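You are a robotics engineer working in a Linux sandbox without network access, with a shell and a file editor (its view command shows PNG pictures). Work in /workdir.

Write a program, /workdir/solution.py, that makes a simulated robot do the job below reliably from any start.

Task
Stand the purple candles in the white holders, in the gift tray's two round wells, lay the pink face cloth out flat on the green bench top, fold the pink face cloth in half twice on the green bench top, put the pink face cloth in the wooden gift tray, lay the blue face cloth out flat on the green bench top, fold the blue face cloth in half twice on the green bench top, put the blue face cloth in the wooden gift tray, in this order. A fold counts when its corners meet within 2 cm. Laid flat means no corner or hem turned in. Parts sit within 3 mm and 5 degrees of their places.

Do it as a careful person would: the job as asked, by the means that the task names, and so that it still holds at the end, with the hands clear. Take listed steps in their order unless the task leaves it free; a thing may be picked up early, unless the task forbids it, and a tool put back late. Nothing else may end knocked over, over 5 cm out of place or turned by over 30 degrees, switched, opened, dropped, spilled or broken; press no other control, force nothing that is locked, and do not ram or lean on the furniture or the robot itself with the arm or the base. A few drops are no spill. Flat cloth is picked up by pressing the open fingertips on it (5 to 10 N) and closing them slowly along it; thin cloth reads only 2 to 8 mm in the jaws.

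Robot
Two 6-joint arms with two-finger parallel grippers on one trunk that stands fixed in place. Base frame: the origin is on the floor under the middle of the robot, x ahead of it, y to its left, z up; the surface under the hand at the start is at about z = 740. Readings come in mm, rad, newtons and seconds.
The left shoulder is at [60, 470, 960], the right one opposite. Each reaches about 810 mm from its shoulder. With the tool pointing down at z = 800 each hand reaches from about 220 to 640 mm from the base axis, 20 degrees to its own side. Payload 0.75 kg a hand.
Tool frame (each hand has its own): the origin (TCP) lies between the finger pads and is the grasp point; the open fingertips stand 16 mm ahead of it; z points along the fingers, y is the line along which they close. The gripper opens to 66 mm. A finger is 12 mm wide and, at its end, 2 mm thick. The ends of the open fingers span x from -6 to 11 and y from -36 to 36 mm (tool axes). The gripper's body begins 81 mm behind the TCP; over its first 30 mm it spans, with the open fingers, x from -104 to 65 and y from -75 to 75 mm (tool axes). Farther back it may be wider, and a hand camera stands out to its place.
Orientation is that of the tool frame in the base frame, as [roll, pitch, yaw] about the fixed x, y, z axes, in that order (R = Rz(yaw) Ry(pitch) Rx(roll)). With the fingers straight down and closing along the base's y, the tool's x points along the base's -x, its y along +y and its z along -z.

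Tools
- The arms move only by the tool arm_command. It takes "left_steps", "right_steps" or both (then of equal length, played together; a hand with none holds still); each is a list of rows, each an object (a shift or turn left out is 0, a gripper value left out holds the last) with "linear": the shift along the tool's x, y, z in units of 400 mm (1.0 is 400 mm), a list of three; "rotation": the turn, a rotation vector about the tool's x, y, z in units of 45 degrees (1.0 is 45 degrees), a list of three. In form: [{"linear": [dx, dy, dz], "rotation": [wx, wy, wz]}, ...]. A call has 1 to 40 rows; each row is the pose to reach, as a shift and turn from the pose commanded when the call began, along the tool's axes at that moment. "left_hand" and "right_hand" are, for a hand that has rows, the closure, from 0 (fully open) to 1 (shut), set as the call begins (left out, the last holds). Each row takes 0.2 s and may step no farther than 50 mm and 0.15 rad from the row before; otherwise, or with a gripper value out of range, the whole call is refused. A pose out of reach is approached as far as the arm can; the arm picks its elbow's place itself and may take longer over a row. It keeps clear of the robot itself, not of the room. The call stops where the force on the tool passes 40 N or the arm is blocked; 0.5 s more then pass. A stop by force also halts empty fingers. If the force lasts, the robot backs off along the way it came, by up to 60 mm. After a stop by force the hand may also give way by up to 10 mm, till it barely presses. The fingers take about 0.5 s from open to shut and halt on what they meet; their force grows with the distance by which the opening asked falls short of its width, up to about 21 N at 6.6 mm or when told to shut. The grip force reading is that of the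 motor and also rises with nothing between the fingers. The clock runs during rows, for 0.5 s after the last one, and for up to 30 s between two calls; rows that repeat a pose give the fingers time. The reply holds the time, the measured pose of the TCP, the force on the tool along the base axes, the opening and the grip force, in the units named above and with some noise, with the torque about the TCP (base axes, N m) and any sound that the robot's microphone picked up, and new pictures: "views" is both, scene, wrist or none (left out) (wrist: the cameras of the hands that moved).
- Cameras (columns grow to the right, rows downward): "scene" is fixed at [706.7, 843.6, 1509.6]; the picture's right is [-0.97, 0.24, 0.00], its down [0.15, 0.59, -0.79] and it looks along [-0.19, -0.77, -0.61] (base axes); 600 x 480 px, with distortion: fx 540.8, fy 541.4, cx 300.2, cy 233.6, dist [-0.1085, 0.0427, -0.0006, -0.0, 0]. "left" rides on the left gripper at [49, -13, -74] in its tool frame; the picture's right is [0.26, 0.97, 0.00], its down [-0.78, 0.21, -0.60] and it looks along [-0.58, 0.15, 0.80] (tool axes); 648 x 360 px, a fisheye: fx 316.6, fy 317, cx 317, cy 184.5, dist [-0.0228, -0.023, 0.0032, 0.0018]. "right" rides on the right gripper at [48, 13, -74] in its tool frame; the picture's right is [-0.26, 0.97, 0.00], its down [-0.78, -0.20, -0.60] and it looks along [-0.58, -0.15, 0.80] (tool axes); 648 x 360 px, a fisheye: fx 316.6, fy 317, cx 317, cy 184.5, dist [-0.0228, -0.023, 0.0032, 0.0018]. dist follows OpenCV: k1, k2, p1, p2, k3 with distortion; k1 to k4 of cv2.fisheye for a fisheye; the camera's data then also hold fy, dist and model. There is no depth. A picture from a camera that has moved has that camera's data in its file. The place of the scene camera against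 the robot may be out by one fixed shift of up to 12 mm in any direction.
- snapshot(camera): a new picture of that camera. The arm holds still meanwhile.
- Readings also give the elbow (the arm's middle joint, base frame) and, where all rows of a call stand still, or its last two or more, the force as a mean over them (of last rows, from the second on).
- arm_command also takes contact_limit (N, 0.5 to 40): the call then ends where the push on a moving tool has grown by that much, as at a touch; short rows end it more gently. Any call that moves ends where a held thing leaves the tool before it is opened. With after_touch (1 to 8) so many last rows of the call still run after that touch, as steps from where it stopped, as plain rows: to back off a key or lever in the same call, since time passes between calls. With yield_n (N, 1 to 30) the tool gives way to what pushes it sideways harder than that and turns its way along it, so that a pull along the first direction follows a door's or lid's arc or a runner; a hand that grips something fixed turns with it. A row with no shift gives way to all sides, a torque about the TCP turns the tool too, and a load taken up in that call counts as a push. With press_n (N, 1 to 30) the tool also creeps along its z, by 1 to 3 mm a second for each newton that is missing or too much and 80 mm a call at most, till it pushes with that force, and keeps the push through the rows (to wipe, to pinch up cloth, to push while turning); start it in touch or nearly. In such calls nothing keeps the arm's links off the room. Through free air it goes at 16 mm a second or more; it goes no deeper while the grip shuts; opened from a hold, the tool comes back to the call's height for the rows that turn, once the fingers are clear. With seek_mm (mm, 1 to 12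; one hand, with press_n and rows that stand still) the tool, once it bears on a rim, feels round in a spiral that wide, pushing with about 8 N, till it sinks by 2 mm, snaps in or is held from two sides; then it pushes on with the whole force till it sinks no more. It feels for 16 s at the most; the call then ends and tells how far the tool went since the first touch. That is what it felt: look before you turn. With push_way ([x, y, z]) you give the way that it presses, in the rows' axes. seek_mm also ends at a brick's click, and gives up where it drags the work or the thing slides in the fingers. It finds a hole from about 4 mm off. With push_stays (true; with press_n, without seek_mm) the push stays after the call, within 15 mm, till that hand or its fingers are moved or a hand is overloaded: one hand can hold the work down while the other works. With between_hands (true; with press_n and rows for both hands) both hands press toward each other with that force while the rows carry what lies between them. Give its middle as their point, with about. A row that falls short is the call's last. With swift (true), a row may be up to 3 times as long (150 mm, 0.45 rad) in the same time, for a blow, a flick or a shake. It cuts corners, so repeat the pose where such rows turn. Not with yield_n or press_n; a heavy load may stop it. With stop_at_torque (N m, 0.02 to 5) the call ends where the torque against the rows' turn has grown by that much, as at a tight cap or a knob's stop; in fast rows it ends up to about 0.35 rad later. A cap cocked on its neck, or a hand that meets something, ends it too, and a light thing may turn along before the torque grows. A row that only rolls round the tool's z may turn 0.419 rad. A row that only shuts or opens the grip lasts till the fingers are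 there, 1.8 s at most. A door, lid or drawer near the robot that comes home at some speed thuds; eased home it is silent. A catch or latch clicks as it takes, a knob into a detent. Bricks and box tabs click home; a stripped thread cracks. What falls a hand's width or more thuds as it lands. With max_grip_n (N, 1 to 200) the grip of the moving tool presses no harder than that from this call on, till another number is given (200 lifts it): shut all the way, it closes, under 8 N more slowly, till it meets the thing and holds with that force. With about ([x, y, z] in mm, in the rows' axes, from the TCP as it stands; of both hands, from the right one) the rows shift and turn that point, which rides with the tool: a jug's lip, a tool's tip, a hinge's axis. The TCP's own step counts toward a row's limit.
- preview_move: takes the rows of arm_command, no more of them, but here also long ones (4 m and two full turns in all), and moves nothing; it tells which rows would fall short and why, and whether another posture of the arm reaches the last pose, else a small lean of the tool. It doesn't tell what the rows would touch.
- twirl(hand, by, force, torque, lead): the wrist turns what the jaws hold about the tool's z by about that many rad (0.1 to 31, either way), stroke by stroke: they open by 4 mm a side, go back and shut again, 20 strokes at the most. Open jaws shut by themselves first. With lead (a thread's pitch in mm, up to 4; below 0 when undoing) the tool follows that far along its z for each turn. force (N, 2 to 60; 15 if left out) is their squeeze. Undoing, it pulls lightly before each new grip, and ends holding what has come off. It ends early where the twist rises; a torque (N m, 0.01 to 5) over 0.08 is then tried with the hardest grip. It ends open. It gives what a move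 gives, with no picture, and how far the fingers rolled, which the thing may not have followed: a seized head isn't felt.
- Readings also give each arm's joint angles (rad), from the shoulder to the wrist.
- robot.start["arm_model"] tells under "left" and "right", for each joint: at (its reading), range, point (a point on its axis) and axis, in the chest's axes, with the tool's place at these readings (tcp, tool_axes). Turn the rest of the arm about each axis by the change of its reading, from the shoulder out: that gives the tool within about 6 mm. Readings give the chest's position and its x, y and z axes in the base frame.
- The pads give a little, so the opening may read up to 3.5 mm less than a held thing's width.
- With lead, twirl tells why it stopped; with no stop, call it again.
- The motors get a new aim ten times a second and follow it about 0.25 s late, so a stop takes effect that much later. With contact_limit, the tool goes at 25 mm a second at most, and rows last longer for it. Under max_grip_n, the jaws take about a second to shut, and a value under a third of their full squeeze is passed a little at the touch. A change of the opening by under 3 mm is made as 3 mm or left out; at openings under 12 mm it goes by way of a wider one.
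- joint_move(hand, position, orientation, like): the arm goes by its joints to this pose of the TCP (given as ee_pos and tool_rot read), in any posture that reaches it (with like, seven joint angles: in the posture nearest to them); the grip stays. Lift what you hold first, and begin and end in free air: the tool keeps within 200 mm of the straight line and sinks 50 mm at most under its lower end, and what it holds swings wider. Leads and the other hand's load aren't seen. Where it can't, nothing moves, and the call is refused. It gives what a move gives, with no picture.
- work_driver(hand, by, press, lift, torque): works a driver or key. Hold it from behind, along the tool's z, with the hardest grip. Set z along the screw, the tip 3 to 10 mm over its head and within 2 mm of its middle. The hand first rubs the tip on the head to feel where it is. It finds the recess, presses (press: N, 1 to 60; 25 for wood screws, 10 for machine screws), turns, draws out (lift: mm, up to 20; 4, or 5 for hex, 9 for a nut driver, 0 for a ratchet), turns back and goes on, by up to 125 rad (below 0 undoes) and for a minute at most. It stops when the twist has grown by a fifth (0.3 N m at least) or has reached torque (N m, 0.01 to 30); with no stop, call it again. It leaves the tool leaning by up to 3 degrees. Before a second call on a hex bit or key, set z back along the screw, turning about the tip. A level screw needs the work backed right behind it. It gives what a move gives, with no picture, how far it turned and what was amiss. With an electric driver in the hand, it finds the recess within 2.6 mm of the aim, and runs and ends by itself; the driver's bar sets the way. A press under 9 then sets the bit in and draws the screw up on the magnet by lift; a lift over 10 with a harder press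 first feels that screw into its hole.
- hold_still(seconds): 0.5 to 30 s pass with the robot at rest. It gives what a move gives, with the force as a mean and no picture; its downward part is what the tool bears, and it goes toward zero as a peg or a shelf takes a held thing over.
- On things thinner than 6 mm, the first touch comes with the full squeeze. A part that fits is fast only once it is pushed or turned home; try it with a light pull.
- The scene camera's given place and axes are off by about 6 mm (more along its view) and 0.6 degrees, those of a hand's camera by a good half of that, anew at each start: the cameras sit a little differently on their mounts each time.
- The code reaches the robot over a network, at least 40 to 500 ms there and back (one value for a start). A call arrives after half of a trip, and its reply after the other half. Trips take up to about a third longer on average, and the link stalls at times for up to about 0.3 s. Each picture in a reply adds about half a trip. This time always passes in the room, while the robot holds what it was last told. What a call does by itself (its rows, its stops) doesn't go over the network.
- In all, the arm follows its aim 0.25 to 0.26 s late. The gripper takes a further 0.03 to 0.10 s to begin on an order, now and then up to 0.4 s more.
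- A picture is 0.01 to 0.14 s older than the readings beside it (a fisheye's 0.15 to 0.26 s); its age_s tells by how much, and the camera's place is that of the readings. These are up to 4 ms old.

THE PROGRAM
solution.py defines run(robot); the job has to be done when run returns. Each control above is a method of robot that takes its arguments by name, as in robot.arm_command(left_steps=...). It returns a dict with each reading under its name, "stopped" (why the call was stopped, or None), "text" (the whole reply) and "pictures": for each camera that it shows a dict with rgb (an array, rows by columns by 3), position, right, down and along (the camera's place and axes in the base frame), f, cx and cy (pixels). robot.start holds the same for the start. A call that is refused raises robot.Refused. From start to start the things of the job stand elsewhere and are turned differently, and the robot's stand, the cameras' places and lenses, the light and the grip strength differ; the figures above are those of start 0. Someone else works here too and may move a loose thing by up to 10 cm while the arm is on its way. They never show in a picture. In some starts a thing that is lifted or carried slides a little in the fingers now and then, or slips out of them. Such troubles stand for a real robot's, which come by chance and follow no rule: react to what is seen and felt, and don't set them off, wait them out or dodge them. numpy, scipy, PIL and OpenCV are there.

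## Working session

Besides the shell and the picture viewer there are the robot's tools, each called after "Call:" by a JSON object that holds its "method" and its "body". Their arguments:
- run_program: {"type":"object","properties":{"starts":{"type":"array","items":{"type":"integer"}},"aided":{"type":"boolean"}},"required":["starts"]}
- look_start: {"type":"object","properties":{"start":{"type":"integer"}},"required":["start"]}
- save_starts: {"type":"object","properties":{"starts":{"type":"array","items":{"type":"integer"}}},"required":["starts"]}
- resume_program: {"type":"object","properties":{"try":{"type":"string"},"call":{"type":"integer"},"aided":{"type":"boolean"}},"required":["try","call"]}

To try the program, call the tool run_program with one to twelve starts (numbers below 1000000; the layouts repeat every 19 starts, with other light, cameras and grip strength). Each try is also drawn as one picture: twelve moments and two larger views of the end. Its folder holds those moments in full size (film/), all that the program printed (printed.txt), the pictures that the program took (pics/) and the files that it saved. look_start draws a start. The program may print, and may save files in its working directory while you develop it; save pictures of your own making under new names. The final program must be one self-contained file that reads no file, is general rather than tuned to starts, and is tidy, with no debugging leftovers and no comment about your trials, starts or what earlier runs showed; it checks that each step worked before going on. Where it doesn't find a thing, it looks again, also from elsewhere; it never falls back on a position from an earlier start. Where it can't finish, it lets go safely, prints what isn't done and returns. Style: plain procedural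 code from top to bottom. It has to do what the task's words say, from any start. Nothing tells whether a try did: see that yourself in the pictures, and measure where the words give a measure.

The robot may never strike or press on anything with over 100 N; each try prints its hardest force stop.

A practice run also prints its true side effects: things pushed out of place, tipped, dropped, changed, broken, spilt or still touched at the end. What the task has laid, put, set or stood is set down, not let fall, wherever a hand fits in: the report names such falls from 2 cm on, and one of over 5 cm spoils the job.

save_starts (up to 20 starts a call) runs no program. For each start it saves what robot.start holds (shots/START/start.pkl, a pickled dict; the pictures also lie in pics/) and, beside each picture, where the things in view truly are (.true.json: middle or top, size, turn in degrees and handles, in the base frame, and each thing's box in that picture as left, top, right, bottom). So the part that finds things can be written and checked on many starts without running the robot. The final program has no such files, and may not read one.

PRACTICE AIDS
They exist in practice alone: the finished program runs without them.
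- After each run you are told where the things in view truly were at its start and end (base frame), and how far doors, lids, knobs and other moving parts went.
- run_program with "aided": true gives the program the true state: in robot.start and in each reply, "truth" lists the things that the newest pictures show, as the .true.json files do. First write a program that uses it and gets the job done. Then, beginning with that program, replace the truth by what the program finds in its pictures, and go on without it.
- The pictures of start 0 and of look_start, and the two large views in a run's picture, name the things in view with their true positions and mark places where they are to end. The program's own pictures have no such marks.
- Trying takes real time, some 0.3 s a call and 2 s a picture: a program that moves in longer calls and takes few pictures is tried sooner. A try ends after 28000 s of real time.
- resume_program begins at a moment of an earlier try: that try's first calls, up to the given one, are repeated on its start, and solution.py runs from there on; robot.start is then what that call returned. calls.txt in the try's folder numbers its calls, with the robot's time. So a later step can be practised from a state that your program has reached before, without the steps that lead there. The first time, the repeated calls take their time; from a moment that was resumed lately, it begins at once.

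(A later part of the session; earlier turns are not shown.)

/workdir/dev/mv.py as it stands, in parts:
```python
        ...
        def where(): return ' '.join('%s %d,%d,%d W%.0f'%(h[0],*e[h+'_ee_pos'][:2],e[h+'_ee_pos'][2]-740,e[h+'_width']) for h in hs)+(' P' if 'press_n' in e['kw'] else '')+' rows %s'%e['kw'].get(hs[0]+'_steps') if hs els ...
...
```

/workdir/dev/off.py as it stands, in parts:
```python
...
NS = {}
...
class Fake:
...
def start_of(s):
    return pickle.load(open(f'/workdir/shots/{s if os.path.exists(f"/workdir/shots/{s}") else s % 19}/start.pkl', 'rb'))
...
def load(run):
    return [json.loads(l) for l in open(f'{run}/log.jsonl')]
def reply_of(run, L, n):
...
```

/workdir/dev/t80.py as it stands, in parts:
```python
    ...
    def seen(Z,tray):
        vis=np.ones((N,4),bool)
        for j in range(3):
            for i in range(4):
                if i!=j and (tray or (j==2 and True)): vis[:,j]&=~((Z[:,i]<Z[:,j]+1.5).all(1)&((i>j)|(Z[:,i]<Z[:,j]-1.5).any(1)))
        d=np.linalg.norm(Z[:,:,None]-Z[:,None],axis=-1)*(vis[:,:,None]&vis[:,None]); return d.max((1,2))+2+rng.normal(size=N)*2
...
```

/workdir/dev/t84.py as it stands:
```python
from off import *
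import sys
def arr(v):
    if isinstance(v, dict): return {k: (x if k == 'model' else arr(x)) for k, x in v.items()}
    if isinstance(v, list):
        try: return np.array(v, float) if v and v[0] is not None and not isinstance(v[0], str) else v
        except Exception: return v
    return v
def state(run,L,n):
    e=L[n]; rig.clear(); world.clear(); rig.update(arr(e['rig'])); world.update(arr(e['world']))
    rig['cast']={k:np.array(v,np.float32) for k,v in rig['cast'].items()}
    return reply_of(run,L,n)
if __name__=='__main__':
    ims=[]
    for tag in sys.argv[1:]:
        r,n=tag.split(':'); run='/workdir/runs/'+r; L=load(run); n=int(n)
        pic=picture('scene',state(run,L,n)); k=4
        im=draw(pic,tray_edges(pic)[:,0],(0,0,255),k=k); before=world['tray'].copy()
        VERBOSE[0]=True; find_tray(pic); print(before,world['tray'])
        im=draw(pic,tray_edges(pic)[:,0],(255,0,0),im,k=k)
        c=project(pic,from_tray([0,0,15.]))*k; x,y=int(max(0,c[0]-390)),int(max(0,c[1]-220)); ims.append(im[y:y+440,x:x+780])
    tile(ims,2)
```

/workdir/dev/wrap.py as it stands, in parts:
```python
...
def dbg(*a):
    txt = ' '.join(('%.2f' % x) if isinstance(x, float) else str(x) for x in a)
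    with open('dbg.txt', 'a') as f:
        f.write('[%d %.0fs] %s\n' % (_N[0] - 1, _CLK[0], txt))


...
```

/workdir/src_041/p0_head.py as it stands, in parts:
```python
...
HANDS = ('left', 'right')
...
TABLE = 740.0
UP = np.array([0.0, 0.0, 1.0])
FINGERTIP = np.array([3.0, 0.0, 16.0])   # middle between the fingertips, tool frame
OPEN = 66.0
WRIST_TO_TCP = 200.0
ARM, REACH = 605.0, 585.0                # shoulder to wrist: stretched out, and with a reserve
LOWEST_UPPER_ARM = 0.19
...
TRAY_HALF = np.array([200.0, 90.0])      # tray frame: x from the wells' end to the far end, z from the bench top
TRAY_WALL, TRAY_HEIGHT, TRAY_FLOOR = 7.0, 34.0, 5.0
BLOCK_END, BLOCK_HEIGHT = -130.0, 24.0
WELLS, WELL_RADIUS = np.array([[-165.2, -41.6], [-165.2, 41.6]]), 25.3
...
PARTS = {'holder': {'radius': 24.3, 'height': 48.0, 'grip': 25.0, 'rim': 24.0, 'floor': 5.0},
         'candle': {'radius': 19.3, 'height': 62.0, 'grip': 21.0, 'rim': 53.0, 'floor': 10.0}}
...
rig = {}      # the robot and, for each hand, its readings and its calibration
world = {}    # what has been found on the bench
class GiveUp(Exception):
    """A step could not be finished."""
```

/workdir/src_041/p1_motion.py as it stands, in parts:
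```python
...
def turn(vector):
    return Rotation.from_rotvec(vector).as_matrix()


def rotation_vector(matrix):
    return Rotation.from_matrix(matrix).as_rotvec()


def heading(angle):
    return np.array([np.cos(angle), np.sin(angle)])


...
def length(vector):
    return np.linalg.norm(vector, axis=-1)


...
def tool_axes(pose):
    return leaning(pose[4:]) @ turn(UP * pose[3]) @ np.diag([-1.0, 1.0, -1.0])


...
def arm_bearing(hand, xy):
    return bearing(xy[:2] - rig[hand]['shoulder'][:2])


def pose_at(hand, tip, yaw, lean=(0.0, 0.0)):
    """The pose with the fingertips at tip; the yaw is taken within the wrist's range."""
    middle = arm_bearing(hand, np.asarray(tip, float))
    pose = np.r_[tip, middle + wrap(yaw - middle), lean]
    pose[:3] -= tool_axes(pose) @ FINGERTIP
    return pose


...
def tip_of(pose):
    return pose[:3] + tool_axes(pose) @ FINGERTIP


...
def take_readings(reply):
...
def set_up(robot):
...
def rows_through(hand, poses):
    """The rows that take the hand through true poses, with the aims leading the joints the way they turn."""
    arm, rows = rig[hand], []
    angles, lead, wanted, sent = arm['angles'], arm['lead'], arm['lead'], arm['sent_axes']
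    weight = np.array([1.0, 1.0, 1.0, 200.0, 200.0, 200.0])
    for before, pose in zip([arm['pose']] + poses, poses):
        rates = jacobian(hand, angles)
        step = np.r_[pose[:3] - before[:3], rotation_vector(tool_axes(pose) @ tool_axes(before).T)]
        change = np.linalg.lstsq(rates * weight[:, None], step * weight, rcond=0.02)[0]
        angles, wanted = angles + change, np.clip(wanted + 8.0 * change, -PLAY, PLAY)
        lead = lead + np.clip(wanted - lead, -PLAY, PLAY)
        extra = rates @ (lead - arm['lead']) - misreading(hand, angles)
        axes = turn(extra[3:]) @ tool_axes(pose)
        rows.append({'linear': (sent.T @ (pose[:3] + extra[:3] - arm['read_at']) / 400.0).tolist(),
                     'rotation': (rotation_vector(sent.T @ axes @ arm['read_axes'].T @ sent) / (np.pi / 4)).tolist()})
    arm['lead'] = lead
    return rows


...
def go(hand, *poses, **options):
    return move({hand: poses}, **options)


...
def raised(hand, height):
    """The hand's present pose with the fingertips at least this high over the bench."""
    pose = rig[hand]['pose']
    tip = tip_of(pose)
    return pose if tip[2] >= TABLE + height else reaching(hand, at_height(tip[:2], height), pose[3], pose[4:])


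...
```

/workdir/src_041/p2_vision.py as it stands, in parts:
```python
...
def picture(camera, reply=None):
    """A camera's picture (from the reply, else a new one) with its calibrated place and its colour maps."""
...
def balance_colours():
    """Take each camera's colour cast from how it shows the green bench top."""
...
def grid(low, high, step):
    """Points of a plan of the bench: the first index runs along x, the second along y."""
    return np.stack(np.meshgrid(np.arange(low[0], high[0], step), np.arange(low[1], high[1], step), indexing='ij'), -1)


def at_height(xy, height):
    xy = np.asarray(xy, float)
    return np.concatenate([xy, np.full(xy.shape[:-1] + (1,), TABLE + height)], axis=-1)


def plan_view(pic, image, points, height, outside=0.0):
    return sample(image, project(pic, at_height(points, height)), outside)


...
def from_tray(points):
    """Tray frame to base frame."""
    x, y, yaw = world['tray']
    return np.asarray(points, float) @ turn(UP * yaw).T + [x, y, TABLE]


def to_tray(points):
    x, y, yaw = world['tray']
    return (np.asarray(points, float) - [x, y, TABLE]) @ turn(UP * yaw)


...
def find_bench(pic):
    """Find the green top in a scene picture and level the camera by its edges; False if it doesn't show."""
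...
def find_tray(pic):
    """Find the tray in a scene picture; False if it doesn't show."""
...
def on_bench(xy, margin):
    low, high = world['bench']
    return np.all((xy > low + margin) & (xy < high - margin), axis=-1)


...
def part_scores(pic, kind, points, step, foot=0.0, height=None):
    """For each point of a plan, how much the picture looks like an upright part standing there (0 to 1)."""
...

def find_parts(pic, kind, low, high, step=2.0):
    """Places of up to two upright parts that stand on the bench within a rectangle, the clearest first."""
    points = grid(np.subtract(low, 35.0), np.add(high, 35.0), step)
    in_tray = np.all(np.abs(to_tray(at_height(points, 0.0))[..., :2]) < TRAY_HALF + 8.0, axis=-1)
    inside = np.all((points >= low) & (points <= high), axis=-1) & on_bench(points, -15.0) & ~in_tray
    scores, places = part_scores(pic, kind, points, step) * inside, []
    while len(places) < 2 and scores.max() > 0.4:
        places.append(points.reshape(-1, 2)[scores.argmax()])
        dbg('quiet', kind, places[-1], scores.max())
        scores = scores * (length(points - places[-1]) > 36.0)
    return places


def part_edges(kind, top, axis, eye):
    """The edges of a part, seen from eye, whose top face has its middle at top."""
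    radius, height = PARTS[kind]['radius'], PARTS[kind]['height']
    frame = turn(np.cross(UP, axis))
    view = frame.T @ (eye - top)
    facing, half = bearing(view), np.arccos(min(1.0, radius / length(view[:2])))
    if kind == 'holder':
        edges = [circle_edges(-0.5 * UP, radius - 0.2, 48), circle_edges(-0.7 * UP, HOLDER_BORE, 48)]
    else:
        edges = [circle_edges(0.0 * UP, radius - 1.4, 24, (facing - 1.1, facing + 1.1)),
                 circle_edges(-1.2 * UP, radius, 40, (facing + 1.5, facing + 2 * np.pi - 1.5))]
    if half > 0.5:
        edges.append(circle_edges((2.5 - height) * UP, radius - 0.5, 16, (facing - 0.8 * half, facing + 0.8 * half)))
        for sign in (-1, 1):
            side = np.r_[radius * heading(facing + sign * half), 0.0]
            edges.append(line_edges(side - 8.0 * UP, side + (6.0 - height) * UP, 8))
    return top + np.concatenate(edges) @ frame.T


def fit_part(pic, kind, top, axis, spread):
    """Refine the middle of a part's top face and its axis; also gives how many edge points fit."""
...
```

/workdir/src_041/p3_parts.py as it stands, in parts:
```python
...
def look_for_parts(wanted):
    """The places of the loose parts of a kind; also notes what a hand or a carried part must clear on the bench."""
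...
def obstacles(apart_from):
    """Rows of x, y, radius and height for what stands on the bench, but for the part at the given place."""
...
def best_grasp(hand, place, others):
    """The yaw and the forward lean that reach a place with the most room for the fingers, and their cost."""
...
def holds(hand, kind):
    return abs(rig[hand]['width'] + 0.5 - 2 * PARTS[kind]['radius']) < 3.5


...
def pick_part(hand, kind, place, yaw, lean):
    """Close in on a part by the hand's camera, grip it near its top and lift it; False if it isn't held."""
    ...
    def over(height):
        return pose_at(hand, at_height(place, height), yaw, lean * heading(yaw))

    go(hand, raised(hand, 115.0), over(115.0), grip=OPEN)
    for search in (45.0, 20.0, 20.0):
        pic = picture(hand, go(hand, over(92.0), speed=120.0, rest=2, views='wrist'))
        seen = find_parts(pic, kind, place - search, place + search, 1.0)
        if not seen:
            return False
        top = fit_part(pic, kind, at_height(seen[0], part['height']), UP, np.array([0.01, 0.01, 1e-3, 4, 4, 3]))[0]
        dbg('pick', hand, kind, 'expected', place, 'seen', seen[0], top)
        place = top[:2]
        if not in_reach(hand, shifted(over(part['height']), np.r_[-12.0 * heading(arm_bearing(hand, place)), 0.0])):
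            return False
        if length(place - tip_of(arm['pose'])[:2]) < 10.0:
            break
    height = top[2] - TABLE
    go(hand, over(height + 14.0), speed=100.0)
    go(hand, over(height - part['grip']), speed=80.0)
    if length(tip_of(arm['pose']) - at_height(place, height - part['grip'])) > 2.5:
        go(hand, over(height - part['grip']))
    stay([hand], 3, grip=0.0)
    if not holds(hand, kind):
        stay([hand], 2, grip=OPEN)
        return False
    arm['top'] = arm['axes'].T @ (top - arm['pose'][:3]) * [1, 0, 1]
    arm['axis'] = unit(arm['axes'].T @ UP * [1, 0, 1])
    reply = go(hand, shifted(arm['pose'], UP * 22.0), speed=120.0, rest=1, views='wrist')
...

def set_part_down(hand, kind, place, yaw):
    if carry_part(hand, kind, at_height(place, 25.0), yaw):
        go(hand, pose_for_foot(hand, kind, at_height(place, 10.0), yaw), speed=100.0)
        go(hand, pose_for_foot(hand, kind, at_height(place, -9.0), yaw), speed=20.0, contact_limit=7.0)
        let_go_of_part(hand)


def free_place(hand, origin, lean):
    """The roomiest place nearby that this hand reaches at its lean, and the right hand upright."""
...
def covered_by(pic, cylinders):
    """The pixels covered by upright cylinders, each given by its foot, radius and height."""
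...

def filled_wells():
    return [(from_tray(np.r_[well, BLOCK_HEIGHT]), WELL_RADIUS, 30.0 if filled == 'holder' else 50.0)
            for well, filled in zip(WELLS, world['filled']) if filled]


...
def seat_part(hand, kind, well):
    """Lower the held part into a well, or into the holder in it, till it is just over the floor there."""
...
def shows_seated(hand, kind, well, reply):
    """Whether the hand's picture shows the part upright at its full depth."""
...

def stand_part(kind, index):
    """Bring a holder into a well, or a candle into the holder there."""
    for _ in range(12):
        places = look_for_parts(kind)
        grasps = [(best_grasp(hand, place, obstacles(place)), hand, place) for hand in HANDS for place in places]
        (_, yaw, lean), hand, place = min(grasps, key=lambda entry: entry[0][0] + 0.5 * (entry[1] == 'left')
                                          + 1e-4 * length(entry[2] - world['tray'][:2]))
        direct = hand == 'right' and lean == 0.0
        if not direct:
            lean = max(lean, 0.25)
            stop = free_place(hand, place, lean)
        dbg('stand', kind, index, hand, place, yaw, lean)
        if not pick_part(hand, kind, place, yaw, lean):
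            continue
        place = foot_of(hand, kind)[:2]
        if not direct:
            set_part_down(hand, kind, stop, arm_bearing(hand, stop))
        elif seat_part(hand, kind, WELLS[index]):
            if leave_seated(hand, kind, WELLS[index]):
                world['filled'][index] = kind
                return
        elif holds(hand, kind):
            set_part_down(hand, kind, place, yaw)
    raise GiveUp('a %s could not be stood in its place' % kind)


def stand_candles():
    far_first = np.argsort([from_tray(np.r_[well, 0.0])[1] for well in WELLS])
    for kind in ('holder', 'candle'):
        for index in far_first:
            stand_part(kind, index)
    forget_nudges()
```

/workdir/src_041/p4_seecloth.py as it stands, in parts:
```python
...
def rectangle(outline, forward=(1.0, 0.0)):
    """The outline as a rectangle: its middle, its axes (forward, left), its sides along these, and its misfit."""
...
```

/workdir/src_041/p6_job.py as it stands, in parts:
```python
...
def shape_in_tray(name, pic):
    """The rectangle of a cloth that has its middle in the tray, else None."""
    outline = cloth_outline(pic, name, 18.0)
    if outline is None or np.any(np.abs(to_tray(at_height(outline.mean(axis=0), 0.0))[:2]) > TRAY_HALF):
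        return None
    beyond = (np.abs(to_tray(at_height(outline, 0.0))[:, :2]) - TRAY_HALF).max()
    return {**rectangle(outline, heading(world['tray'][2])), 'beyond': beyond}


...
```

View /workdir/view/a.png

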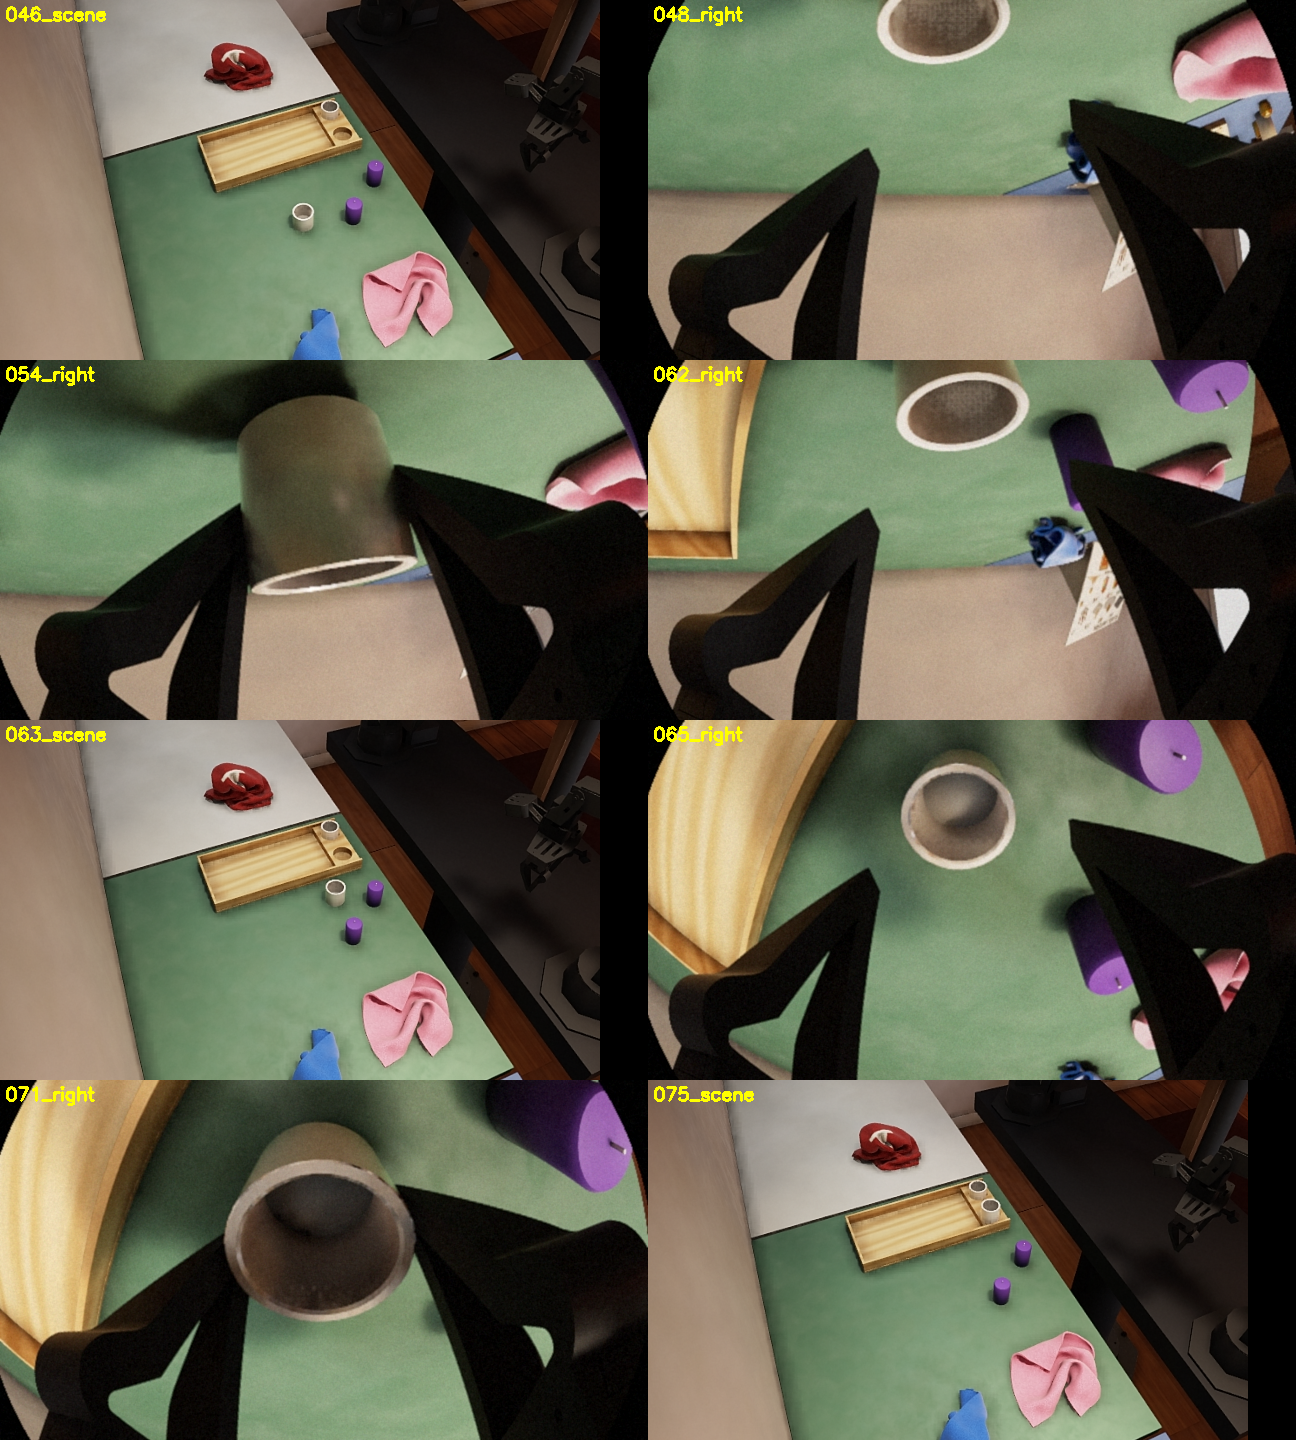

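```bash
cd /workdir; python3 - <<'EOF'
import re
def sub(f, a, b):
    s=open(f).read(); assert s.count(a)==1,(f,a,s.count(a)); open(f,'w').write(s.replace(a,b))
f='src/p1_motion.py'
sub(f,"""    weight = np.array([1.0, 1.0, 1.0, 200.0, 200.0, 200.0])
""","""    weight, place, axes = np.array([1.0, 1.0, 1.0, 200.0, 200.0, 200.0]), arm['read_at'], arm['read_axes']
""")
sub(f,"""        axes = turn(extra[3:]) @ tool_axes(pose)
        rows.append({'linear': (sent.T @ (pose[:3] + extra[:3] - arm['read_at']) / 400.0).tolist(),
""","""        shift, twist = pose[:3] + extra[:3] - place, rotation_vector(turn(extra[3:]) @ tool_axes(pose) @ axes.T)
        excess = max(1.0, length(shift) / ROW_SHIFT, length(twist) / ROW_TURN)
        place, axes = place + shift / excess, turn(twist / excess) @ axes
        rows.append({'linear': (sent.T @ (place - arm['read_at']) / 400.0).tolist(),
""")
sub('src/p0_head.py',"""OPEN = 66.0
""","""OPEN = 66.0
ROW_SHIFT, ROW_TURN = 49.0, 0.147        # the most that one row steps
""")
f='src/p2_vision.py'
sub(f,'''def find_parts(pic, kind, low, high, step=2.0):
    """Places of up to two upright parts that stand on the bench within a rectangle, the clearest first."""
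    points = grid(np.subtract(low, 35.0), np.add(high, 35.0), step)
    in_tray = np.all(np.abs(to_tray(at_height(points, 0.0))[..., :2]) < TRAY_HALF + 8.0, axis=-1)
    inside = np.all((points >= low) & (points <= high), axis=-1) & on_bench(points, -15.0) & ~in_tray
    scores, places = part_scores(pic, kind, points, step) * inside, []
''','''def beyond_tray(xy):
    """How far a place lies outside the tray's outline; below 0 within it."""
    return (np.abs(to_tray(at_height(xy, 0.0))[..., :2]) - TRAY_HALF).max(axis=-1)


def ground_at(xy):
    """The height of what a loose part stands on: the bench, the tray's floor or the block with the wells."""
    return (beyond_tray(xy) < 0.0) * np.where(to_tray(at_height(xy, 0.0))[..., 0] < BLOCK_END, BLOCK_HEIGHT, TRAY_FLOOR)


def find_parts(pic, kind, low, high, step=2.0):
    """Places of up to two loose parts that stand upright within a rectangle, the clearest first."""
    points = grid(np.subtract(low, 35.0), np.add(high, 35.0), step)
    inside = np.all((points >= low) & (points <= high), axis=-1) & on_bench(points, -15.0)
    inside &= np.abs(beyond_tray(points)) > 8.0
    seated, scores, places = covered_by(pic, filled_wells([kind])), 0.0, []
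    for foot in (0.0, TRAY_FLOOR, BLOCK_HEIGHT):
        loose = inside & (ground_at(points) == foot) & (plan_view(pic, seated, points, foot + PARTS[kind]['height']) == 0)
        scores = scores + part_scores(pic, kind, points, step, foot) * loose
''')
f='src/p3_parts.py'
sub(f,'''def filled_wells():
    return [(from_tray(np.r_[well, BLOCK_HEIGHT]), WELL_RADIUS, 30.0 if filled == 'holder' else 50.0)
            for well, filled in zip(WELLS, world['filled']) if filled]
''','''def filled_wells(kinds=PARTS):
    return [(from_tray(np.r_[well, BLOCK_HEIGHT]), WELL_RADIUS, 30.0 if filled == 'holder' else 50.0)
            for well, filled in zip(WELLS, world['filled']) if filled in kinds]
''')
sub(f,"""        return pose_at(hand, at_height(place, height), yaw, lean * heading(yaw))

    go(hand, raised(hand, 115.0), over(115.0), grip=OPEN)""","""        return pose_at(hand, at_height(place, ground_at(place) + height), yaw, lean * heading(yaw))

    go(hand, raised(hand, 115.0), over(115.0), grip=OPEN)""")
sub(f,"""        top = fit_part(pic, kind, at_height(seen[0], part['height']), UP, np.array([0.01, 0.01, 1e-3, 4, 4, 3]))[0]
""","""        top = at_height(seen[0], ground_at(seen[0]) + part['height'])
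        top = fit_part(pic, kind, top, UP, np.array([0.01, 0.01, 1e-3, 4.0, 4.0, 3.0]))[0]
""")
sub(f,"""    height = top[2] - TABLE
""","""    height = top[2] - TABLE - ground_at(place)
""")
sub(f,"""    if length(tip_of(arm['pose']) - at_height(place, height - part['grip'])) > 2.5:""","""    if length(tip_of(arm['pose']) - top + UP * part['grip']) > 2.5:""")
sub(f,'''def set_part_down(hand, kind, place, yaw):
    if carry_part''','''def set_part_down(hand, kind, place):
    yaw = arm_bearing(hand, place)
    if carry_part''')
s=open(f).read(); a=s.index('def stand_part'); b=s.index('def stand_candles')
s=s[:a]+'''def slid_in(hand, kind, well):
    """Whether a part that has left the fingers early shows in its place all the same."""
    part = PARTS[kind]
    tip = from_tray(np.r_[well, part['floor'] + part['height'] - part['grip']]) + [-15.0, 0.0, 90.0]
    reply = go(hand, raised(hand, 130.0), pose_at(hand, tip, world['tray'][2]), grip=OPEN, rest=2, views='wrist')
    return shows_seated(hand, kind, well, reply)


def choose_grasp(kind):
    """The hand, the place, the yaw and the lean for the next part; one that stands astray in the tray comes first."""
    options = []
    for place, hand in itertools.product(look_for_parts(kind), HANDS):
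        cost, yaw, lean = best_grasp(hand, place, obstacles(place))
        cost += 0.5 * (hand == 'left') + 1e-4 * length(place - world['tray'][:2]) - 10.0 * (ground_at(place) > 0.0)
        options.append((cost, hand, place, yaw, lean))
    return min(options, key=lambda option: option[0])[1:]


def stand_part(kind, index):
    """Bring a holder into a well, or a candle into the holder there; a far one is first set down nearer."""
    for _ in range(12):
        hand, place, yaw, lean = choose_grasp(kind)
        direct = hand == 'right' and lean == 0.0
        lean = 0.0 if direct else max(lean, 0.25)
        stop = free_place(hand, place, lean)
        dbg('stand', kind, index, hand, place, yaw, lean)
        if not pick_part(hand, kind, place, yaw, lean):
            continue
        seated = direct and seat_part(hand, kind, WELLS[index])
        if not seated and holds(hand, kind):
            set_part_down(hand, kind, stop)
        elif direct and (leave_seated if seated else slid_in)(hand, kind, WELLS[index]):
            world['filled'][index] = kind
            return
    raise GiveUp('a %s could not be stood in its place' % kind)


'''+s[b:]
open(f,'w').write(s)
f='src/p6_job.py'
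sub(f,"""    if outline is None or np.any(np.abs(to_tray(at_height(outline.mean(axis=0), 0.0))[:2]) > TRAY_HALF):
        return None
    beyond = (np.abs(to_tray(at_height(outline, 0.0))[:, :2]) - TRAY_HALF).max()
    return {**rectangle(outline, heading(world['tray'][2])), 'beyond': beyond}
""","""    if outline is None or beyond_tray(outline.mean(axis=0)) > 0.0:
        return None
    return {**rectangle(outline, heading(world['tray'][2])), 'beyond': beyond_tray(outline).max()}
""")
EOF
./build.sh /dev/null; cd dev; python3 mock.py; cat wrap.py
```

```text
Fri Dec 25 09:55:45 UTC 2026
     lean 0.15
     lean -0.05
-34 [True, np.True_, True, np.True_] [302.  37.] 30 43 43
     lean 0.15
     lean -0.05
-2 [True, np.True_, True, np.True_] [302.  37.] 31 43 43
4 9 15 20 26 26      lean 0.15
     lean -0.05
61 [True, np.True_, True, np.True_] [302.  37.] 30 42 42
     lean 0.15
     lean -0.05
101 [True, np.True_, True, np.True_] [302.  37.] 31 42 42
4 9 15 20 26 26 

# ======== development only ========
import json as _json, time as _time, traceback as _tb, pickle as _pk
_N = [0]; _T0 = [0]; TRUTH = {}; _CLK = [0]
np.set_printoptions(precision=1, suppress=True, linewidth=200)


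def dbg(*a):
    txt = ' '.join(('%.2f' % x) if isinstance(x, float) else str(x) for x in a)
    with open('dbg.txt', 'a') as f:
        f.write('[%d %.0fs] %s\n' % (_N[0] - 1, _CLK[0], txt))


def dump(name, **k):
    pass


def _plain(v):
    if isinstance(v, dict): return {k: _plain(x) for k, x in v.items() if k not in ('robot', 'model_')}
    if isinstance(v, (list, tuple)): return [_plain(x) for x in v]
    return v.tolist() if hasattr(v, 'tolist') else v


def _log(name, kw, r):
    e = {k: v for k, v in r.items() if k not in ('pictures', 'text', 'arm_model')}
    e['call'] = name; e['real'] = _time.time() - _T0[0]
    e['kw'] = {k: (len(v) if k.endswith('steps') else v) for k, v in kw.items()}
    e['last'] = {k: v[-1] for k, v in kw.items() if k.endswith('steps')}
    e['pics'] = {c: {k: v for k, v in p.items() if k != 'rgb'} for c, p in (r.get('pictures') or {}).items()}
    if e['pics']:
        e['rig'] = rig; e['world'] = {k: v for k, v in world.items() if k != 'heaps'}
    for c, p in (r.get('pictures') or {}).items():
        cv2.imwrite('n%03d_%s.png' % (_N[0], c), np.ascontiguousarray(p['rgb'][:, :, ::-1]))
    for t in r.get('truth') or []:
        if 'cloth' in t['name']: TRUTH[t['name'].split()[0]] = t
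    with open('log.jsonl', 'a') as f:
        f.write(_json.dumps(_plain(e)) + '\n')
    _N[0] += 1; _CLK[0] = r.get('clock', _CLK[0])
    if r.get('stopped'): dbg('STOPPED', r['stopped'][:110])
    for k in r:
        if 'out of reach' in k: dbg('SHORT', k[:6], r[k])
    if 'sound' in r.get('text', ''): dbg('SOUND', [l for l in r['text'].split('\n') if 'sound' in l])


class _Proxy:
    def __init__(self, robot):
        self._r = robot; self.start = robot.start; self.Refused = robot.Refused
        _T0[0] = _time.time(); _log('start', {}, robot.start)

    def __getattr__(self, name):
        def call(**kw):
            if _time.time() - _T0[0] > 7600: raise RuntimeError('practice time is over')
            r = getattr(self._r, name)(**kw)
            _log(name, kw, r)
            return r
        return call


def _arr(v):
    if isinstance(v, dict): return {k: (x if k == 'model' else _arr(x)) for k, x in v.items()}
    if isinstance(v, list):
        try: return np.array(v, float) if v and v[0] is not None and not isinstance(v[0], str) else v
        except Exception: return v
    return v


def resume(robot):
    rig.clear(); world.clear()
    rig.update(_arr(STATE['rig'])); world.update(_arr(STATE['world'])); rig['robot'] = robot
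    for h in HANDS:
        rig[h]['model'] = STATE['model'][h]; rig[h]['lead'] = np.zeros(7)
    take_readings(robot.hold_still(seconds=0.5))
    for h in HANDS: rig[h]['sent_axes'] = rig[h]['read_axes']


def tell(name='pink', tag=''):
    if name not in TRUTH: return
    t = TRUTH[name]; c = np.array(t['own_corners'])
    dbg('TRUTH', tag, name, ' '.join('%d,%d,%d' % (p[0], p[1], p[2] - 740) for p in c), 'sides', length((c - np.roll(c, -1, 0))[:, :2]).round().astype(int).tolist(),
        'spread %d' % length(c[:, None, :2] - c[:, :2]).max(), 'open', t.get('lies_open'), 'top %d' % (t.get('top_z', 740) - 740))
    return c


_run = run


def run(robot):
    try:
        _run(_Proxy(robot))
    except Exception:
        dbg(_tb.format_exc()); print(_tb.format_exc()[-700:])
    print('real %.0f s' % (_time.time() - _T0[0]))
```

```bash
cd /workdir/dev; cat > t101.py <<'EOF'
"""new find_parts against the old one on stored pictures of the candle stage"""
from t84 import *
from multiprocessing import Pool
old=open('/workdir/src_041/p2_vision.py').read(); a=old.index('def find_parts'); b=old.index('def part_edges')
exec(old[a:b].replace('def find_parts','def find_old'),NS)
def one(r):
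    L=load(r); out=[]; cnt=0
    for n,e in enumerate(L):
        if 'rig' not in e or 'tray' not in e.get('world',{}) or 'parts' not in e['world']: continue
        if e['world'].get('filled')==['candle']*2: break
        for cam in e['pics']:
            if not os.path.exists(f'{r}/n{n:03d}_{cam}.png'): continue
            rep=state(r,L,n); take_readings(rep); pic=picture(cam,rep)
            if cam=='scene': box=(*world['bench'],2.0)
            else:
                t=tip_of(rig[cam]['pose'])
                if abs(t[2]-832)>8 or rig[cam]['width']<60 or beyond_tray(t[:2])<0: continue
                box=(t[:2]-45,t[:2]+45,1.0)
            for kind in PARTS:
                A,B=NS['find_old'](pic,kind,*box),find_parts(pic,kind,*box); cnt+=1
                if len(A)!=len(B) or any(length(x-y)>1 for x,y in zip(A,B)): out.append((r[-12:],n,cam,kind,world['filled'],np.round(A).tolist(),np.round(B).tolist(),[float(ground_at(x)) for x in B]))
    return cnt,out
if __name__=='__main__':
    runs=[r for k in ('040','039','038','037') for r in sorted(glob.glob(f'/workdir/runs/{k}_start*')) if os.path.exists(r+'/log.jsonl')]
    with Pool(8) as p: R=p.map(one,runs)
    print(len(runs),sum(c for c,_ in R),sum(len(o) for _,o in R))
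    for _,o in R:
        for x in o: print(*x)
EOF
nproc; time OMP_NUM_THREADS=1 timeout 500 python3 t101.py | head -70
```

```text
2multiprocessing.pool.RemoteTraceback: 
"""
Traceback (most recent call last):
  File "/workdir/dev/t101.py", line 13, in one
    rep=state(r,L,n); take_readings(rep); pic=picture(cam,rep)
                      ~~~~~~~~~~~~~^^^^^
  File "/workdir/src/p1_motion.py", line 131, in take_readings
    update_pose(hand)
    ~~~~~~~~~~~^^^^^^
  File "/workdir/src/p1_motion.py", line 118, in update_pose
    error, middle = misreading(hand, arm['angles']), arm_bearing(hand, arm['read_at'])
                    ~~~~~~~~~~^^^^^^^^^^^^^^^^^^^^^
  File "/workdir/src/p1_motion.py", line 112, in misreading
    return np.hstack([jacobian(hand, angles), np.eye(6, 3)]) @ rig[hand]['offsets'] + rig[hand]['nudge']
                                                               ~~~~~~~~~^^^^^^^^^^^
KeyError: 'offsets'
"""

The above exception was the direct cause of the following exception:

Traceback (most recent call last):
  File "/workdir/dev/t101.py", line 25, in <module>
    with Pool(8) as p: R=p.map(one,runs)
                         ~~~~~^^^^^^^^^^
KeyError: 'offsets'

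real	3m8.449s
user	5m22.355s
sys	0m40.233s
```

```bash
cd /workdir/dev; sed -i "s/for k in ('040','039','038','037')/for k in ('040','039')/; s/Pool(8)/Pool(2)/; s/if 'rig' not in e or/if 'rig' not in e or 'offsets' not in e['rig']['left'] or/; s/or beyond_tray(t\[:2\])<0: continue/or not 0<beyond_tray(t[:2])<70: continue/" t101.py; time OMP_NUM_THREADS=1 OPENBLAS_NUM_THREADS=1 timeout 200 python3 t101.py | head -70
```

```text
multiprocessing.pool.RemoteTraceback: 
"""
Traceback (most recent call last):
  File "/workdir/dev/t101.py", line 9, in one
    if 'rig' not in e or 'offsets' not in e['rig']['left'] or 'tray' not in e.get('world',{}) or 'parts' not in e['world']: continue
                                          ~~~~~~~~^^^^^^^^
KeyError: 'left'
"""

The above exception was the direct cause of the following exception:

Traceback (most recent call last):
  File "/workdir/dev/t101.py", line 25, in <module>
    with Pool(2) as p: R=p.map(one,runs)
                         ~~~~~^^^^^^^^^^
KeyError: 'left'

real	0m0.913s
user	0m1.105s
sys	0m0.117s
```

```bash
cd /workdir/dev; sed -i "s/'offsets' not in e\['rig'\]\['left'\]/'offsets' not in e['rig'].get('left',{})/" t101.py; time OMP_NUM_THREADS=1 OPENBLAS_NUM_THREADS=1 timeout 200 python3 t101.py 2>&1 | head -70
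```

```text
24 336 7
039_start209 67 scene candle ['holder', 'holder'] [[389.0, 140.0]] [[389.0, 140.0], [333.0, -322.0]] [0.0, 24.0]
039_start209 81 scene candle ['holder', 'holder'] [[331.0, 28.0]] [[331.0, 28.0], [333.0, -322.0]] [0.0, 24.0]
039_start209 129 scene candle ['holder', 'holder'] [[323.0, 12.0]] [[323.0, 12.0], [331.0, -336.0]] [0.0, 24.0]
039_start209 177 scene candle ['holder', 'holder'] [[309.0, 0.0]] [[309.0, 0.0], [327.0, -336.0]] [0.0, 24.0]
039_start209 222 scene candle ['holder', 'holder'] [[299.0, -6.0]] [[299.0, -6.0], [331.0, -334.0]] [0.0, 24.0]
039_start209 269 scene candle ['holder', 'holder'] [[285.0, -20.0]] [[285.0, -20.0], [323.0, -336.0]] [0.0, 24.0]
039_start209 316 scene candle ['holder', 'holder'] [[281.0, -36.0]] [[281.0, -36.0], [323.0, -334.0]] [0.0, 24.0]
real	1m27.119s
user	2m28.866s
sys	0m20.330s
```

```bash
cd /workdir/dev; cat > tidy.py <<'EOF'
"""pictures of tidy runs as replies"""
from off import *
def shot(run,name):
    d=json.load(open(f'/workdir/runs/{run}/pics/{name}.json')); d={k:(np.array(v) if isinstance(v,list) else v) for k,v in d.items()}
    d['rgb']=cv2.imread(f'/workdir/runs/{run}/pics/{name}.png')[:,:,::-1].copy(); return {'pictures':{name.split('_')[1]:d}}
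def begin(run):
    s=int(run.split('start')[1]); st=dict(start_of(s%19)); st['pictures']={c:shot(run,'000_'+c)['pictures'][c] for c in ('scene','left','right')}
    set_up(Fake(st)); balance_colours(); pic=picture('scene',shot(run,'002_scene')); find_bench(pic); find_tray(picture('scene',shot(run,'003_scene'))); world['leeway']=0.0
EOF
cat > t102.py <<'EOF'
from tidy import *
from t84 import state
run='041_start1011'; begin(run); world['filled']=['holder',None]; print(world['tray'])
for n in ('063','075','088','101'):
    pic=picture('scene',shot(run,n+'_scene')); find_tray(pic); P=find_parts(pic,'holder',*world['bench']); print(n,P,[ground_at(p) for p in P],[to_tray(at_height(p,0))[:2] for p in P])
# seated test on empty wells
lines=[]
NS['dbg']=lambda *a: lines.append(a) if a[0]=='seated' else None
for r in sorted(glob.glob('/workdir/runs/040_start*'))[:8]:
    L=load(r); out=[]
    for n,e in enumerate(L[:110]):
        if 'right' not in e['pics'] or 'tray' not in e.get('world',{}) or 'parts' not in e['world'] or e['right_width']<60: continue
        rep=state(r,L,n); take_readings(rep); t=tip_of(rig['right']['pose'])
        if beyond_tray(t[:2])>0: continue
        if world['filled'][0] and world['filled'][1]: break
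        for k,well in enumerate(WELLS):
            ok=shows_seated('right','holder',well,rep); pic=picture('right',rep); c=from_tray(np.r_[well,0])[:2]
            sc=part_scores(pic,'holder',grid(c-36,c+37,1.0),1.0,5.0)[31:42,31:42].max()
            out.append('%d well%d %s cnt %d sc %.2f'%(n,k,ok,lines[-1][2],sc))
    print(r[-3:],' | '.join(out))
EOF
time timeout 200 python3 t102.py
```

```text
[ 485.3  -201.89   -0.01]
063 [array([396.78, -37.68])] [np.float64(0.0)] [array([-89.95, 163.32])]
075 [array([ 328.78, -143.68])] [np.float64(24.0)] [array([-156.9 ,   57.11])]
088 [array([ 328.78, -143.68])] [np.float64(24.0)] [array([-156.88,   57.2 ])]
101 [array([ 328.78, -143.68])] [np.float64(24.0)] [array([-156.9 ,   57.07])]
307 57 well0 True cnt 46 sc 0.36 | 57 well1 False cnt 9 sc 0.35 | 86 well0 True cnt 65 sc 0.91 | 86 well1 True cnt 51 sc 0.33
308 36 well0 True cnt 51 sc 0.36 | 36 well1 False cnt 14 sc 0.38 | 72 well0 True cnt 50 sc 0.88 | 72 well1 True cnt 47 sc 0.43
309 26 well0 True cnt 44 sc 0.36 | 26 well1 False cnt 10 sc 0.31 | 43 well0 True cnt 41 sc 0.84 | 43 well1 True cnt 49 sc 0.40
310 26 well0 True cnt 56 sc 0.33 | 26 well1 False cnt 13 sc 0.36 | 56 well0 True cnt 58 sc 0.84 | 56 well1 True cnt 49 sc 0.30
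311 23 well0 True cnt 49 sc 0.36 | 23 well1 False cnt 10 sc 0.27 | 52 well0 True cnt 60 sc 0.88 | 52 well1 True cnt 39 sc 0.34
312 36 well0 True cnt 49 sc 0.35 | 36 well1 False cnt 11 sc 0.38 | 69 well0 True cnt 51 sc 0.89 | 69 well1 True cnt 48 sc 0.29
313 23 well0 True cnt 32 sc 0.37 | 23 well1 False cnt 12 sc 0.34 | 56 well0 True cnt 44 sc 0.81 | 56 well1 True cnt 42 sc 0.35
314 23 well0 True cnt 51 sc 0.33 | 23 well1 False cnt 12 sc 0.40 | 56 well0 True cnt 58 sc 0.86 | 56 well1 True cnt 41 sc 0.41
real	0m19.479s
user	0m19.143s
sys	0m0.398s
```

```bash
cd /workdir/dev; cat looks.py | head -60; cat t97.py | head -40; grep -h -A1 -E "TRUTH look[23]" ../runs/040_start316/dbg.txt | head -20; grep -E "lower|upper|MEET|look[123]|before|scooped" ../runs/040_start316/dbg.txt | head -30
```

```text
"""collect all look_down_on pictures of a run with the truth"""
from t3 import *
import pickle, re
from vs import rd
def nums(s): return np.array([float(v) for v in re.findall(r'-?\d+\.?\d*(?:e-?\d+)?',s)])
def collect(prefix):
    E=[]
    for run in sorted(glob.glob('/workdir/runs/%s_start*'%prefix)):
        L=load(run); D=[re.match(r'\[(\d+) (\d+)s\] (.*)',l) for l in open(run+'/dbg.txt')]; D=[(int(m[1]),m[3]) for m in D if m]
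        for k,(n,x) in enumerate(D):
            if x.startswith('TRUTH folds 0'): c0=rd(x)
            if x.startswith('VARIANTS'):
                o=np.argsort(c0[:,0]); near,far=o[:2],o[2:]; nr,nl=near[np.argsort(c0[near,1])]; fr,fl=far[np.argsort(c0[far,1])]; idx=[nr,fr,fl,nl]; fid=n
            if x.startswith('TRUTH') and x.split()[1] in ('look1','before','look2','look3'):
                tag,name=x.split()[1:3]
                for nn,y in D[max(0,k-4):k]:
                    if nn==n and y.startswith('quiet sight') and y.split()[2] in HANDS:
                        hand=y.split()[2]; v=nums(y)
                        E.append(dict(run=run,n=n,tag=tag,name=name,hand=hand,e=L[n],place=v[:2],c=rd(x)[idx],fid=fid))
    return E
def corner(e):
    pose=rig[e['hand']]['pose']; yaw=pose[3]+0.9*SIDE[e['hand']]; f=heading(yaw); s=-SIDE[e['hand']]*turned(f,np.pi/2)
    return {'place':e['place'].copy(),'sides':[(s,f),(f,s)],'inset':20.0}
D_={}
NS['dump']=lambda n,**k: D_.update(k)
def measure(e):
    restore(e['e']); pic=picture(e['hand'],reply_of(e['run'],{e['n']:e['e']},e['n']))
    return pic,layer_corners(pic,e['name'],corner(e),2 if e['tag'] in('look1','before') else 4,5.0*(e['tag']=='look3'))
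def overlay(pic,C,text):
    im=plan_view(pic,pic['rgb'],D_['points'],D_['top'])[:,:,::-1]; im=np.clip(255*(im/255.)**0.7,0,255).astype(np.uint8).copy()
    cv2.drawContours(im,cv2.findContours(D_['face'].astype(np.uint8),cv2.RETR_LIST,cv2.CHAIN_APPROX_NONE)[0],-1,(0,255,255),1)
    cv2.drawContours(im,cv2.findContours(D_['cloth'].astype(np.uint8),cv2.RETR_LIST,cv2.CHAIN_APPROX_NONE)[0],-1,(0,160,0),1)
    im[D_['pointed']]=255
    i,j=np.unravel_index(length(D_['points']-C[0]).argmin(),D_['face'].shape); cv2.circle(im,(int(j),int(i)),2,(0,0,255),1)
    cv2.putText(im,text,(3,12),0,0.4,(255,255,255),1); return im
sp=lambda p:length(p[:,None,:2]-p[:,:2]).max()
def own(e):
    c=e['c']
    if e['tag'] in('look1','before'): return c[[0,1]] if e['hand']=='right' else c[[3,2]]
    return c
if __name__=='__main__':
    E=collect(sys.argv[1]); pickle.dump(E,open('/tmp/looks%s.pkl'%sys.argv[1],'wb')); print(len(E))
from looks import *
E=pickle.load(open('/tmp/looks040.pkl','rb')); ims=[]; X={}
prev={}
for k,e in enumerate(E):
    pic,C=measure(e); c=own(e); t=sp(c); m=sp(C)
    if e['tag']=='before': prev[e['run']]=C
    if e['tag']=='look2': m=sp(np.vstack([C,prev[e['run']]]))
    X.setdefault(e['tag']+e['hand'][0],[]).append((m,t))
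    if (t-m>5 and t>14) or (m-t>7 and m>19):
        im=cv2.resize(overlay(pic,C,''),None,fx=2,fy=2); top=c[-1,:2]
        for q,col in zip(c,[(255,0,0),(255,255,0),(0,255,0),(0,0,255)]):
            p=q[:2]-top+C[0]; i,j=np.unravel_index(length(D_['points']-p).argmin(),D_['face'].shape); cv2.drawMarker(im,(2*int(j),2*int(i)),col,0,12,2)
        cv2.putText(im,'%d %s %s%s %d/%d'%(k,e['run'][-3:],e['tag'][-1],e['hand'][0],m,t),(3,14),0,0.5,(255,255,255),1); ims.append(im)
for k,v in X.items(): v=np.array(v); print(k,len(v),np.percentile(v[:,0]-v[:,1],[5,25,50,75,95]))
print(len(ims)); tile(ims[:24],6)
[352 845s] TRUTH look2 pink 292,31,4 303,27,28 311,11,16 295,34,10 sides [12, 18, 28, 4] spread 28 open 0.27 top 30
[352 845s] upper [303.2  29.1] [313.4  11.3]
--
[467 1149s] TRUTH look2 pink 278,49,24 278,38,4 271,44,12 281,29,17 sides [11, 9, 18, 20] spread 20 open 0.26 top 37
[467 1149s] upper [279.1  49. ] [283.2  28.7]
--
[484 1196s] TRUTH look3 pink 542,-379,25 547,-374,8 541,-383,14 551,-395,21 sides [7, 11, 16, 18] spread 21 open 0.26 top 39
[484 1196s] MEET 19.45 21.08
--
[544 1355s] TRUTH look2 blue 296,43,11 305,29,17 305,44,25 296,39,6 sides [17, 15, 10, 4] spread 16 open 0.27 top 30
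[544 1355s] upper [305.9  44.8] [306.7  28.2]
--
[561 1401s] TRUTH look3 blue 394,-393,13 405,-403,23 400,-388,30 398,-391,8 sides [15, 16, 4, 4] spread 15 open 0.27 top 35
[561 1401s] MEET 17.73 20.00
[209 477s] TRUTH look1 pink 316,-144,6 320,113,5 311,98,15 315,-141,14 sides [257, 17, 239, 3] spread 257 open 0.50 top 25
[209 477s] MEET 21.78 20.00
[209 477s] MEET 2.83 20.00
[278 654s] TRUTH look1 pink 319,-163,5 312,92,3 308,86,20 311,-147,20 sides [255, 7, 233, 18] spread 255 open 0.51 top 29
[278 654s] MEET 11.66 20.00
[278 654s] MEET 21.47 20.00
[336 800s] TRUTH look1 pink 317,-175,6 304,81,8 311,72,19 319,-169,12 sides [256, 11, 241, 6] spread 256 open 0.52 top 20
[336 800s] MEET 13.45 20.25
[336 800s] MEET 7.52 20.25
[343 818s] scooped left z 1.9 depth 14.4 W 7.20 lean 0.15
[345 825s] TRUTH before pink 292,31,6 325,276,6 317,267,42 295,35,12 sides [247, 12, 233, 5] spread 247 open 0.49 top 42
[345 825s] lower [295.   34.7] [293.7  30.3]
[352 845s] TRUTH look2 pink 292,31,4 303,27,28 311,11,16 295,34,10 sides [12, 18, 28, 4] spread 28 open 0.27 top 30
[352 845s] upper [303.2  29.1] [313.4  11.3]
[352 845s] MEET 30.48 20.32
[406 994s] TRUTH look1 pink 317,94,7 312,-162,9 303,-146,18 314,89,19 sides [256, 18, 235, 6] spread 256 open 0.51 top 31
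[406 994s] MEET 10.06 20.64
[406 994s] MEET 23.02 20.64
[451 1104s] TRUTH look1 pink 319,77,6 327,-180,4 320,-176,15 323,73,18 sides [257, 8, 249, 6] spread 257 open 0.51 top 18
[451 1104s] MEET 6.71 20.89
[451 1104s] MEET 11.66 20.89
[458 1122s] scooped left z 1.9 depth 14.1 W 9.20 lean 0.15
[460 1130s] TRUTH before pink 333,282,19 278,38,4 271,44,15 332,275,43 sides [250, 9, 239, 7] spread 250 open 0.49 top 43
[460 1130s] lower [272.9  43.5] [279.   38.1]
[467 1149s] TRUTH look2 pink 278,49,24 278,38,4 271,44,12 281,29,17 sides [11, 9, 18, 20] spread 20 open 0.26 top 37
[467 1149s] upper [279.1  49. ] [283.2  28.7]
[467 1149s] MEET 20.90 20.95
[477 1172s] scooped right z -0.8 depth 35.7 W 7.60 lean -0.20
[477 1172s] TRUTH scooped pink 285,61,24 294,54,4 278,58,12 289,45,21 sides [11, 16, 17, 16] spread 17 open 0.26 top 35
[484 1196s] TRUTH look3 pink 542,-379,25 547,-374,8 541,-383,14 551,-395,21 sides [7, 11, 16, 18] spread 21 open 0.26 top 39
```

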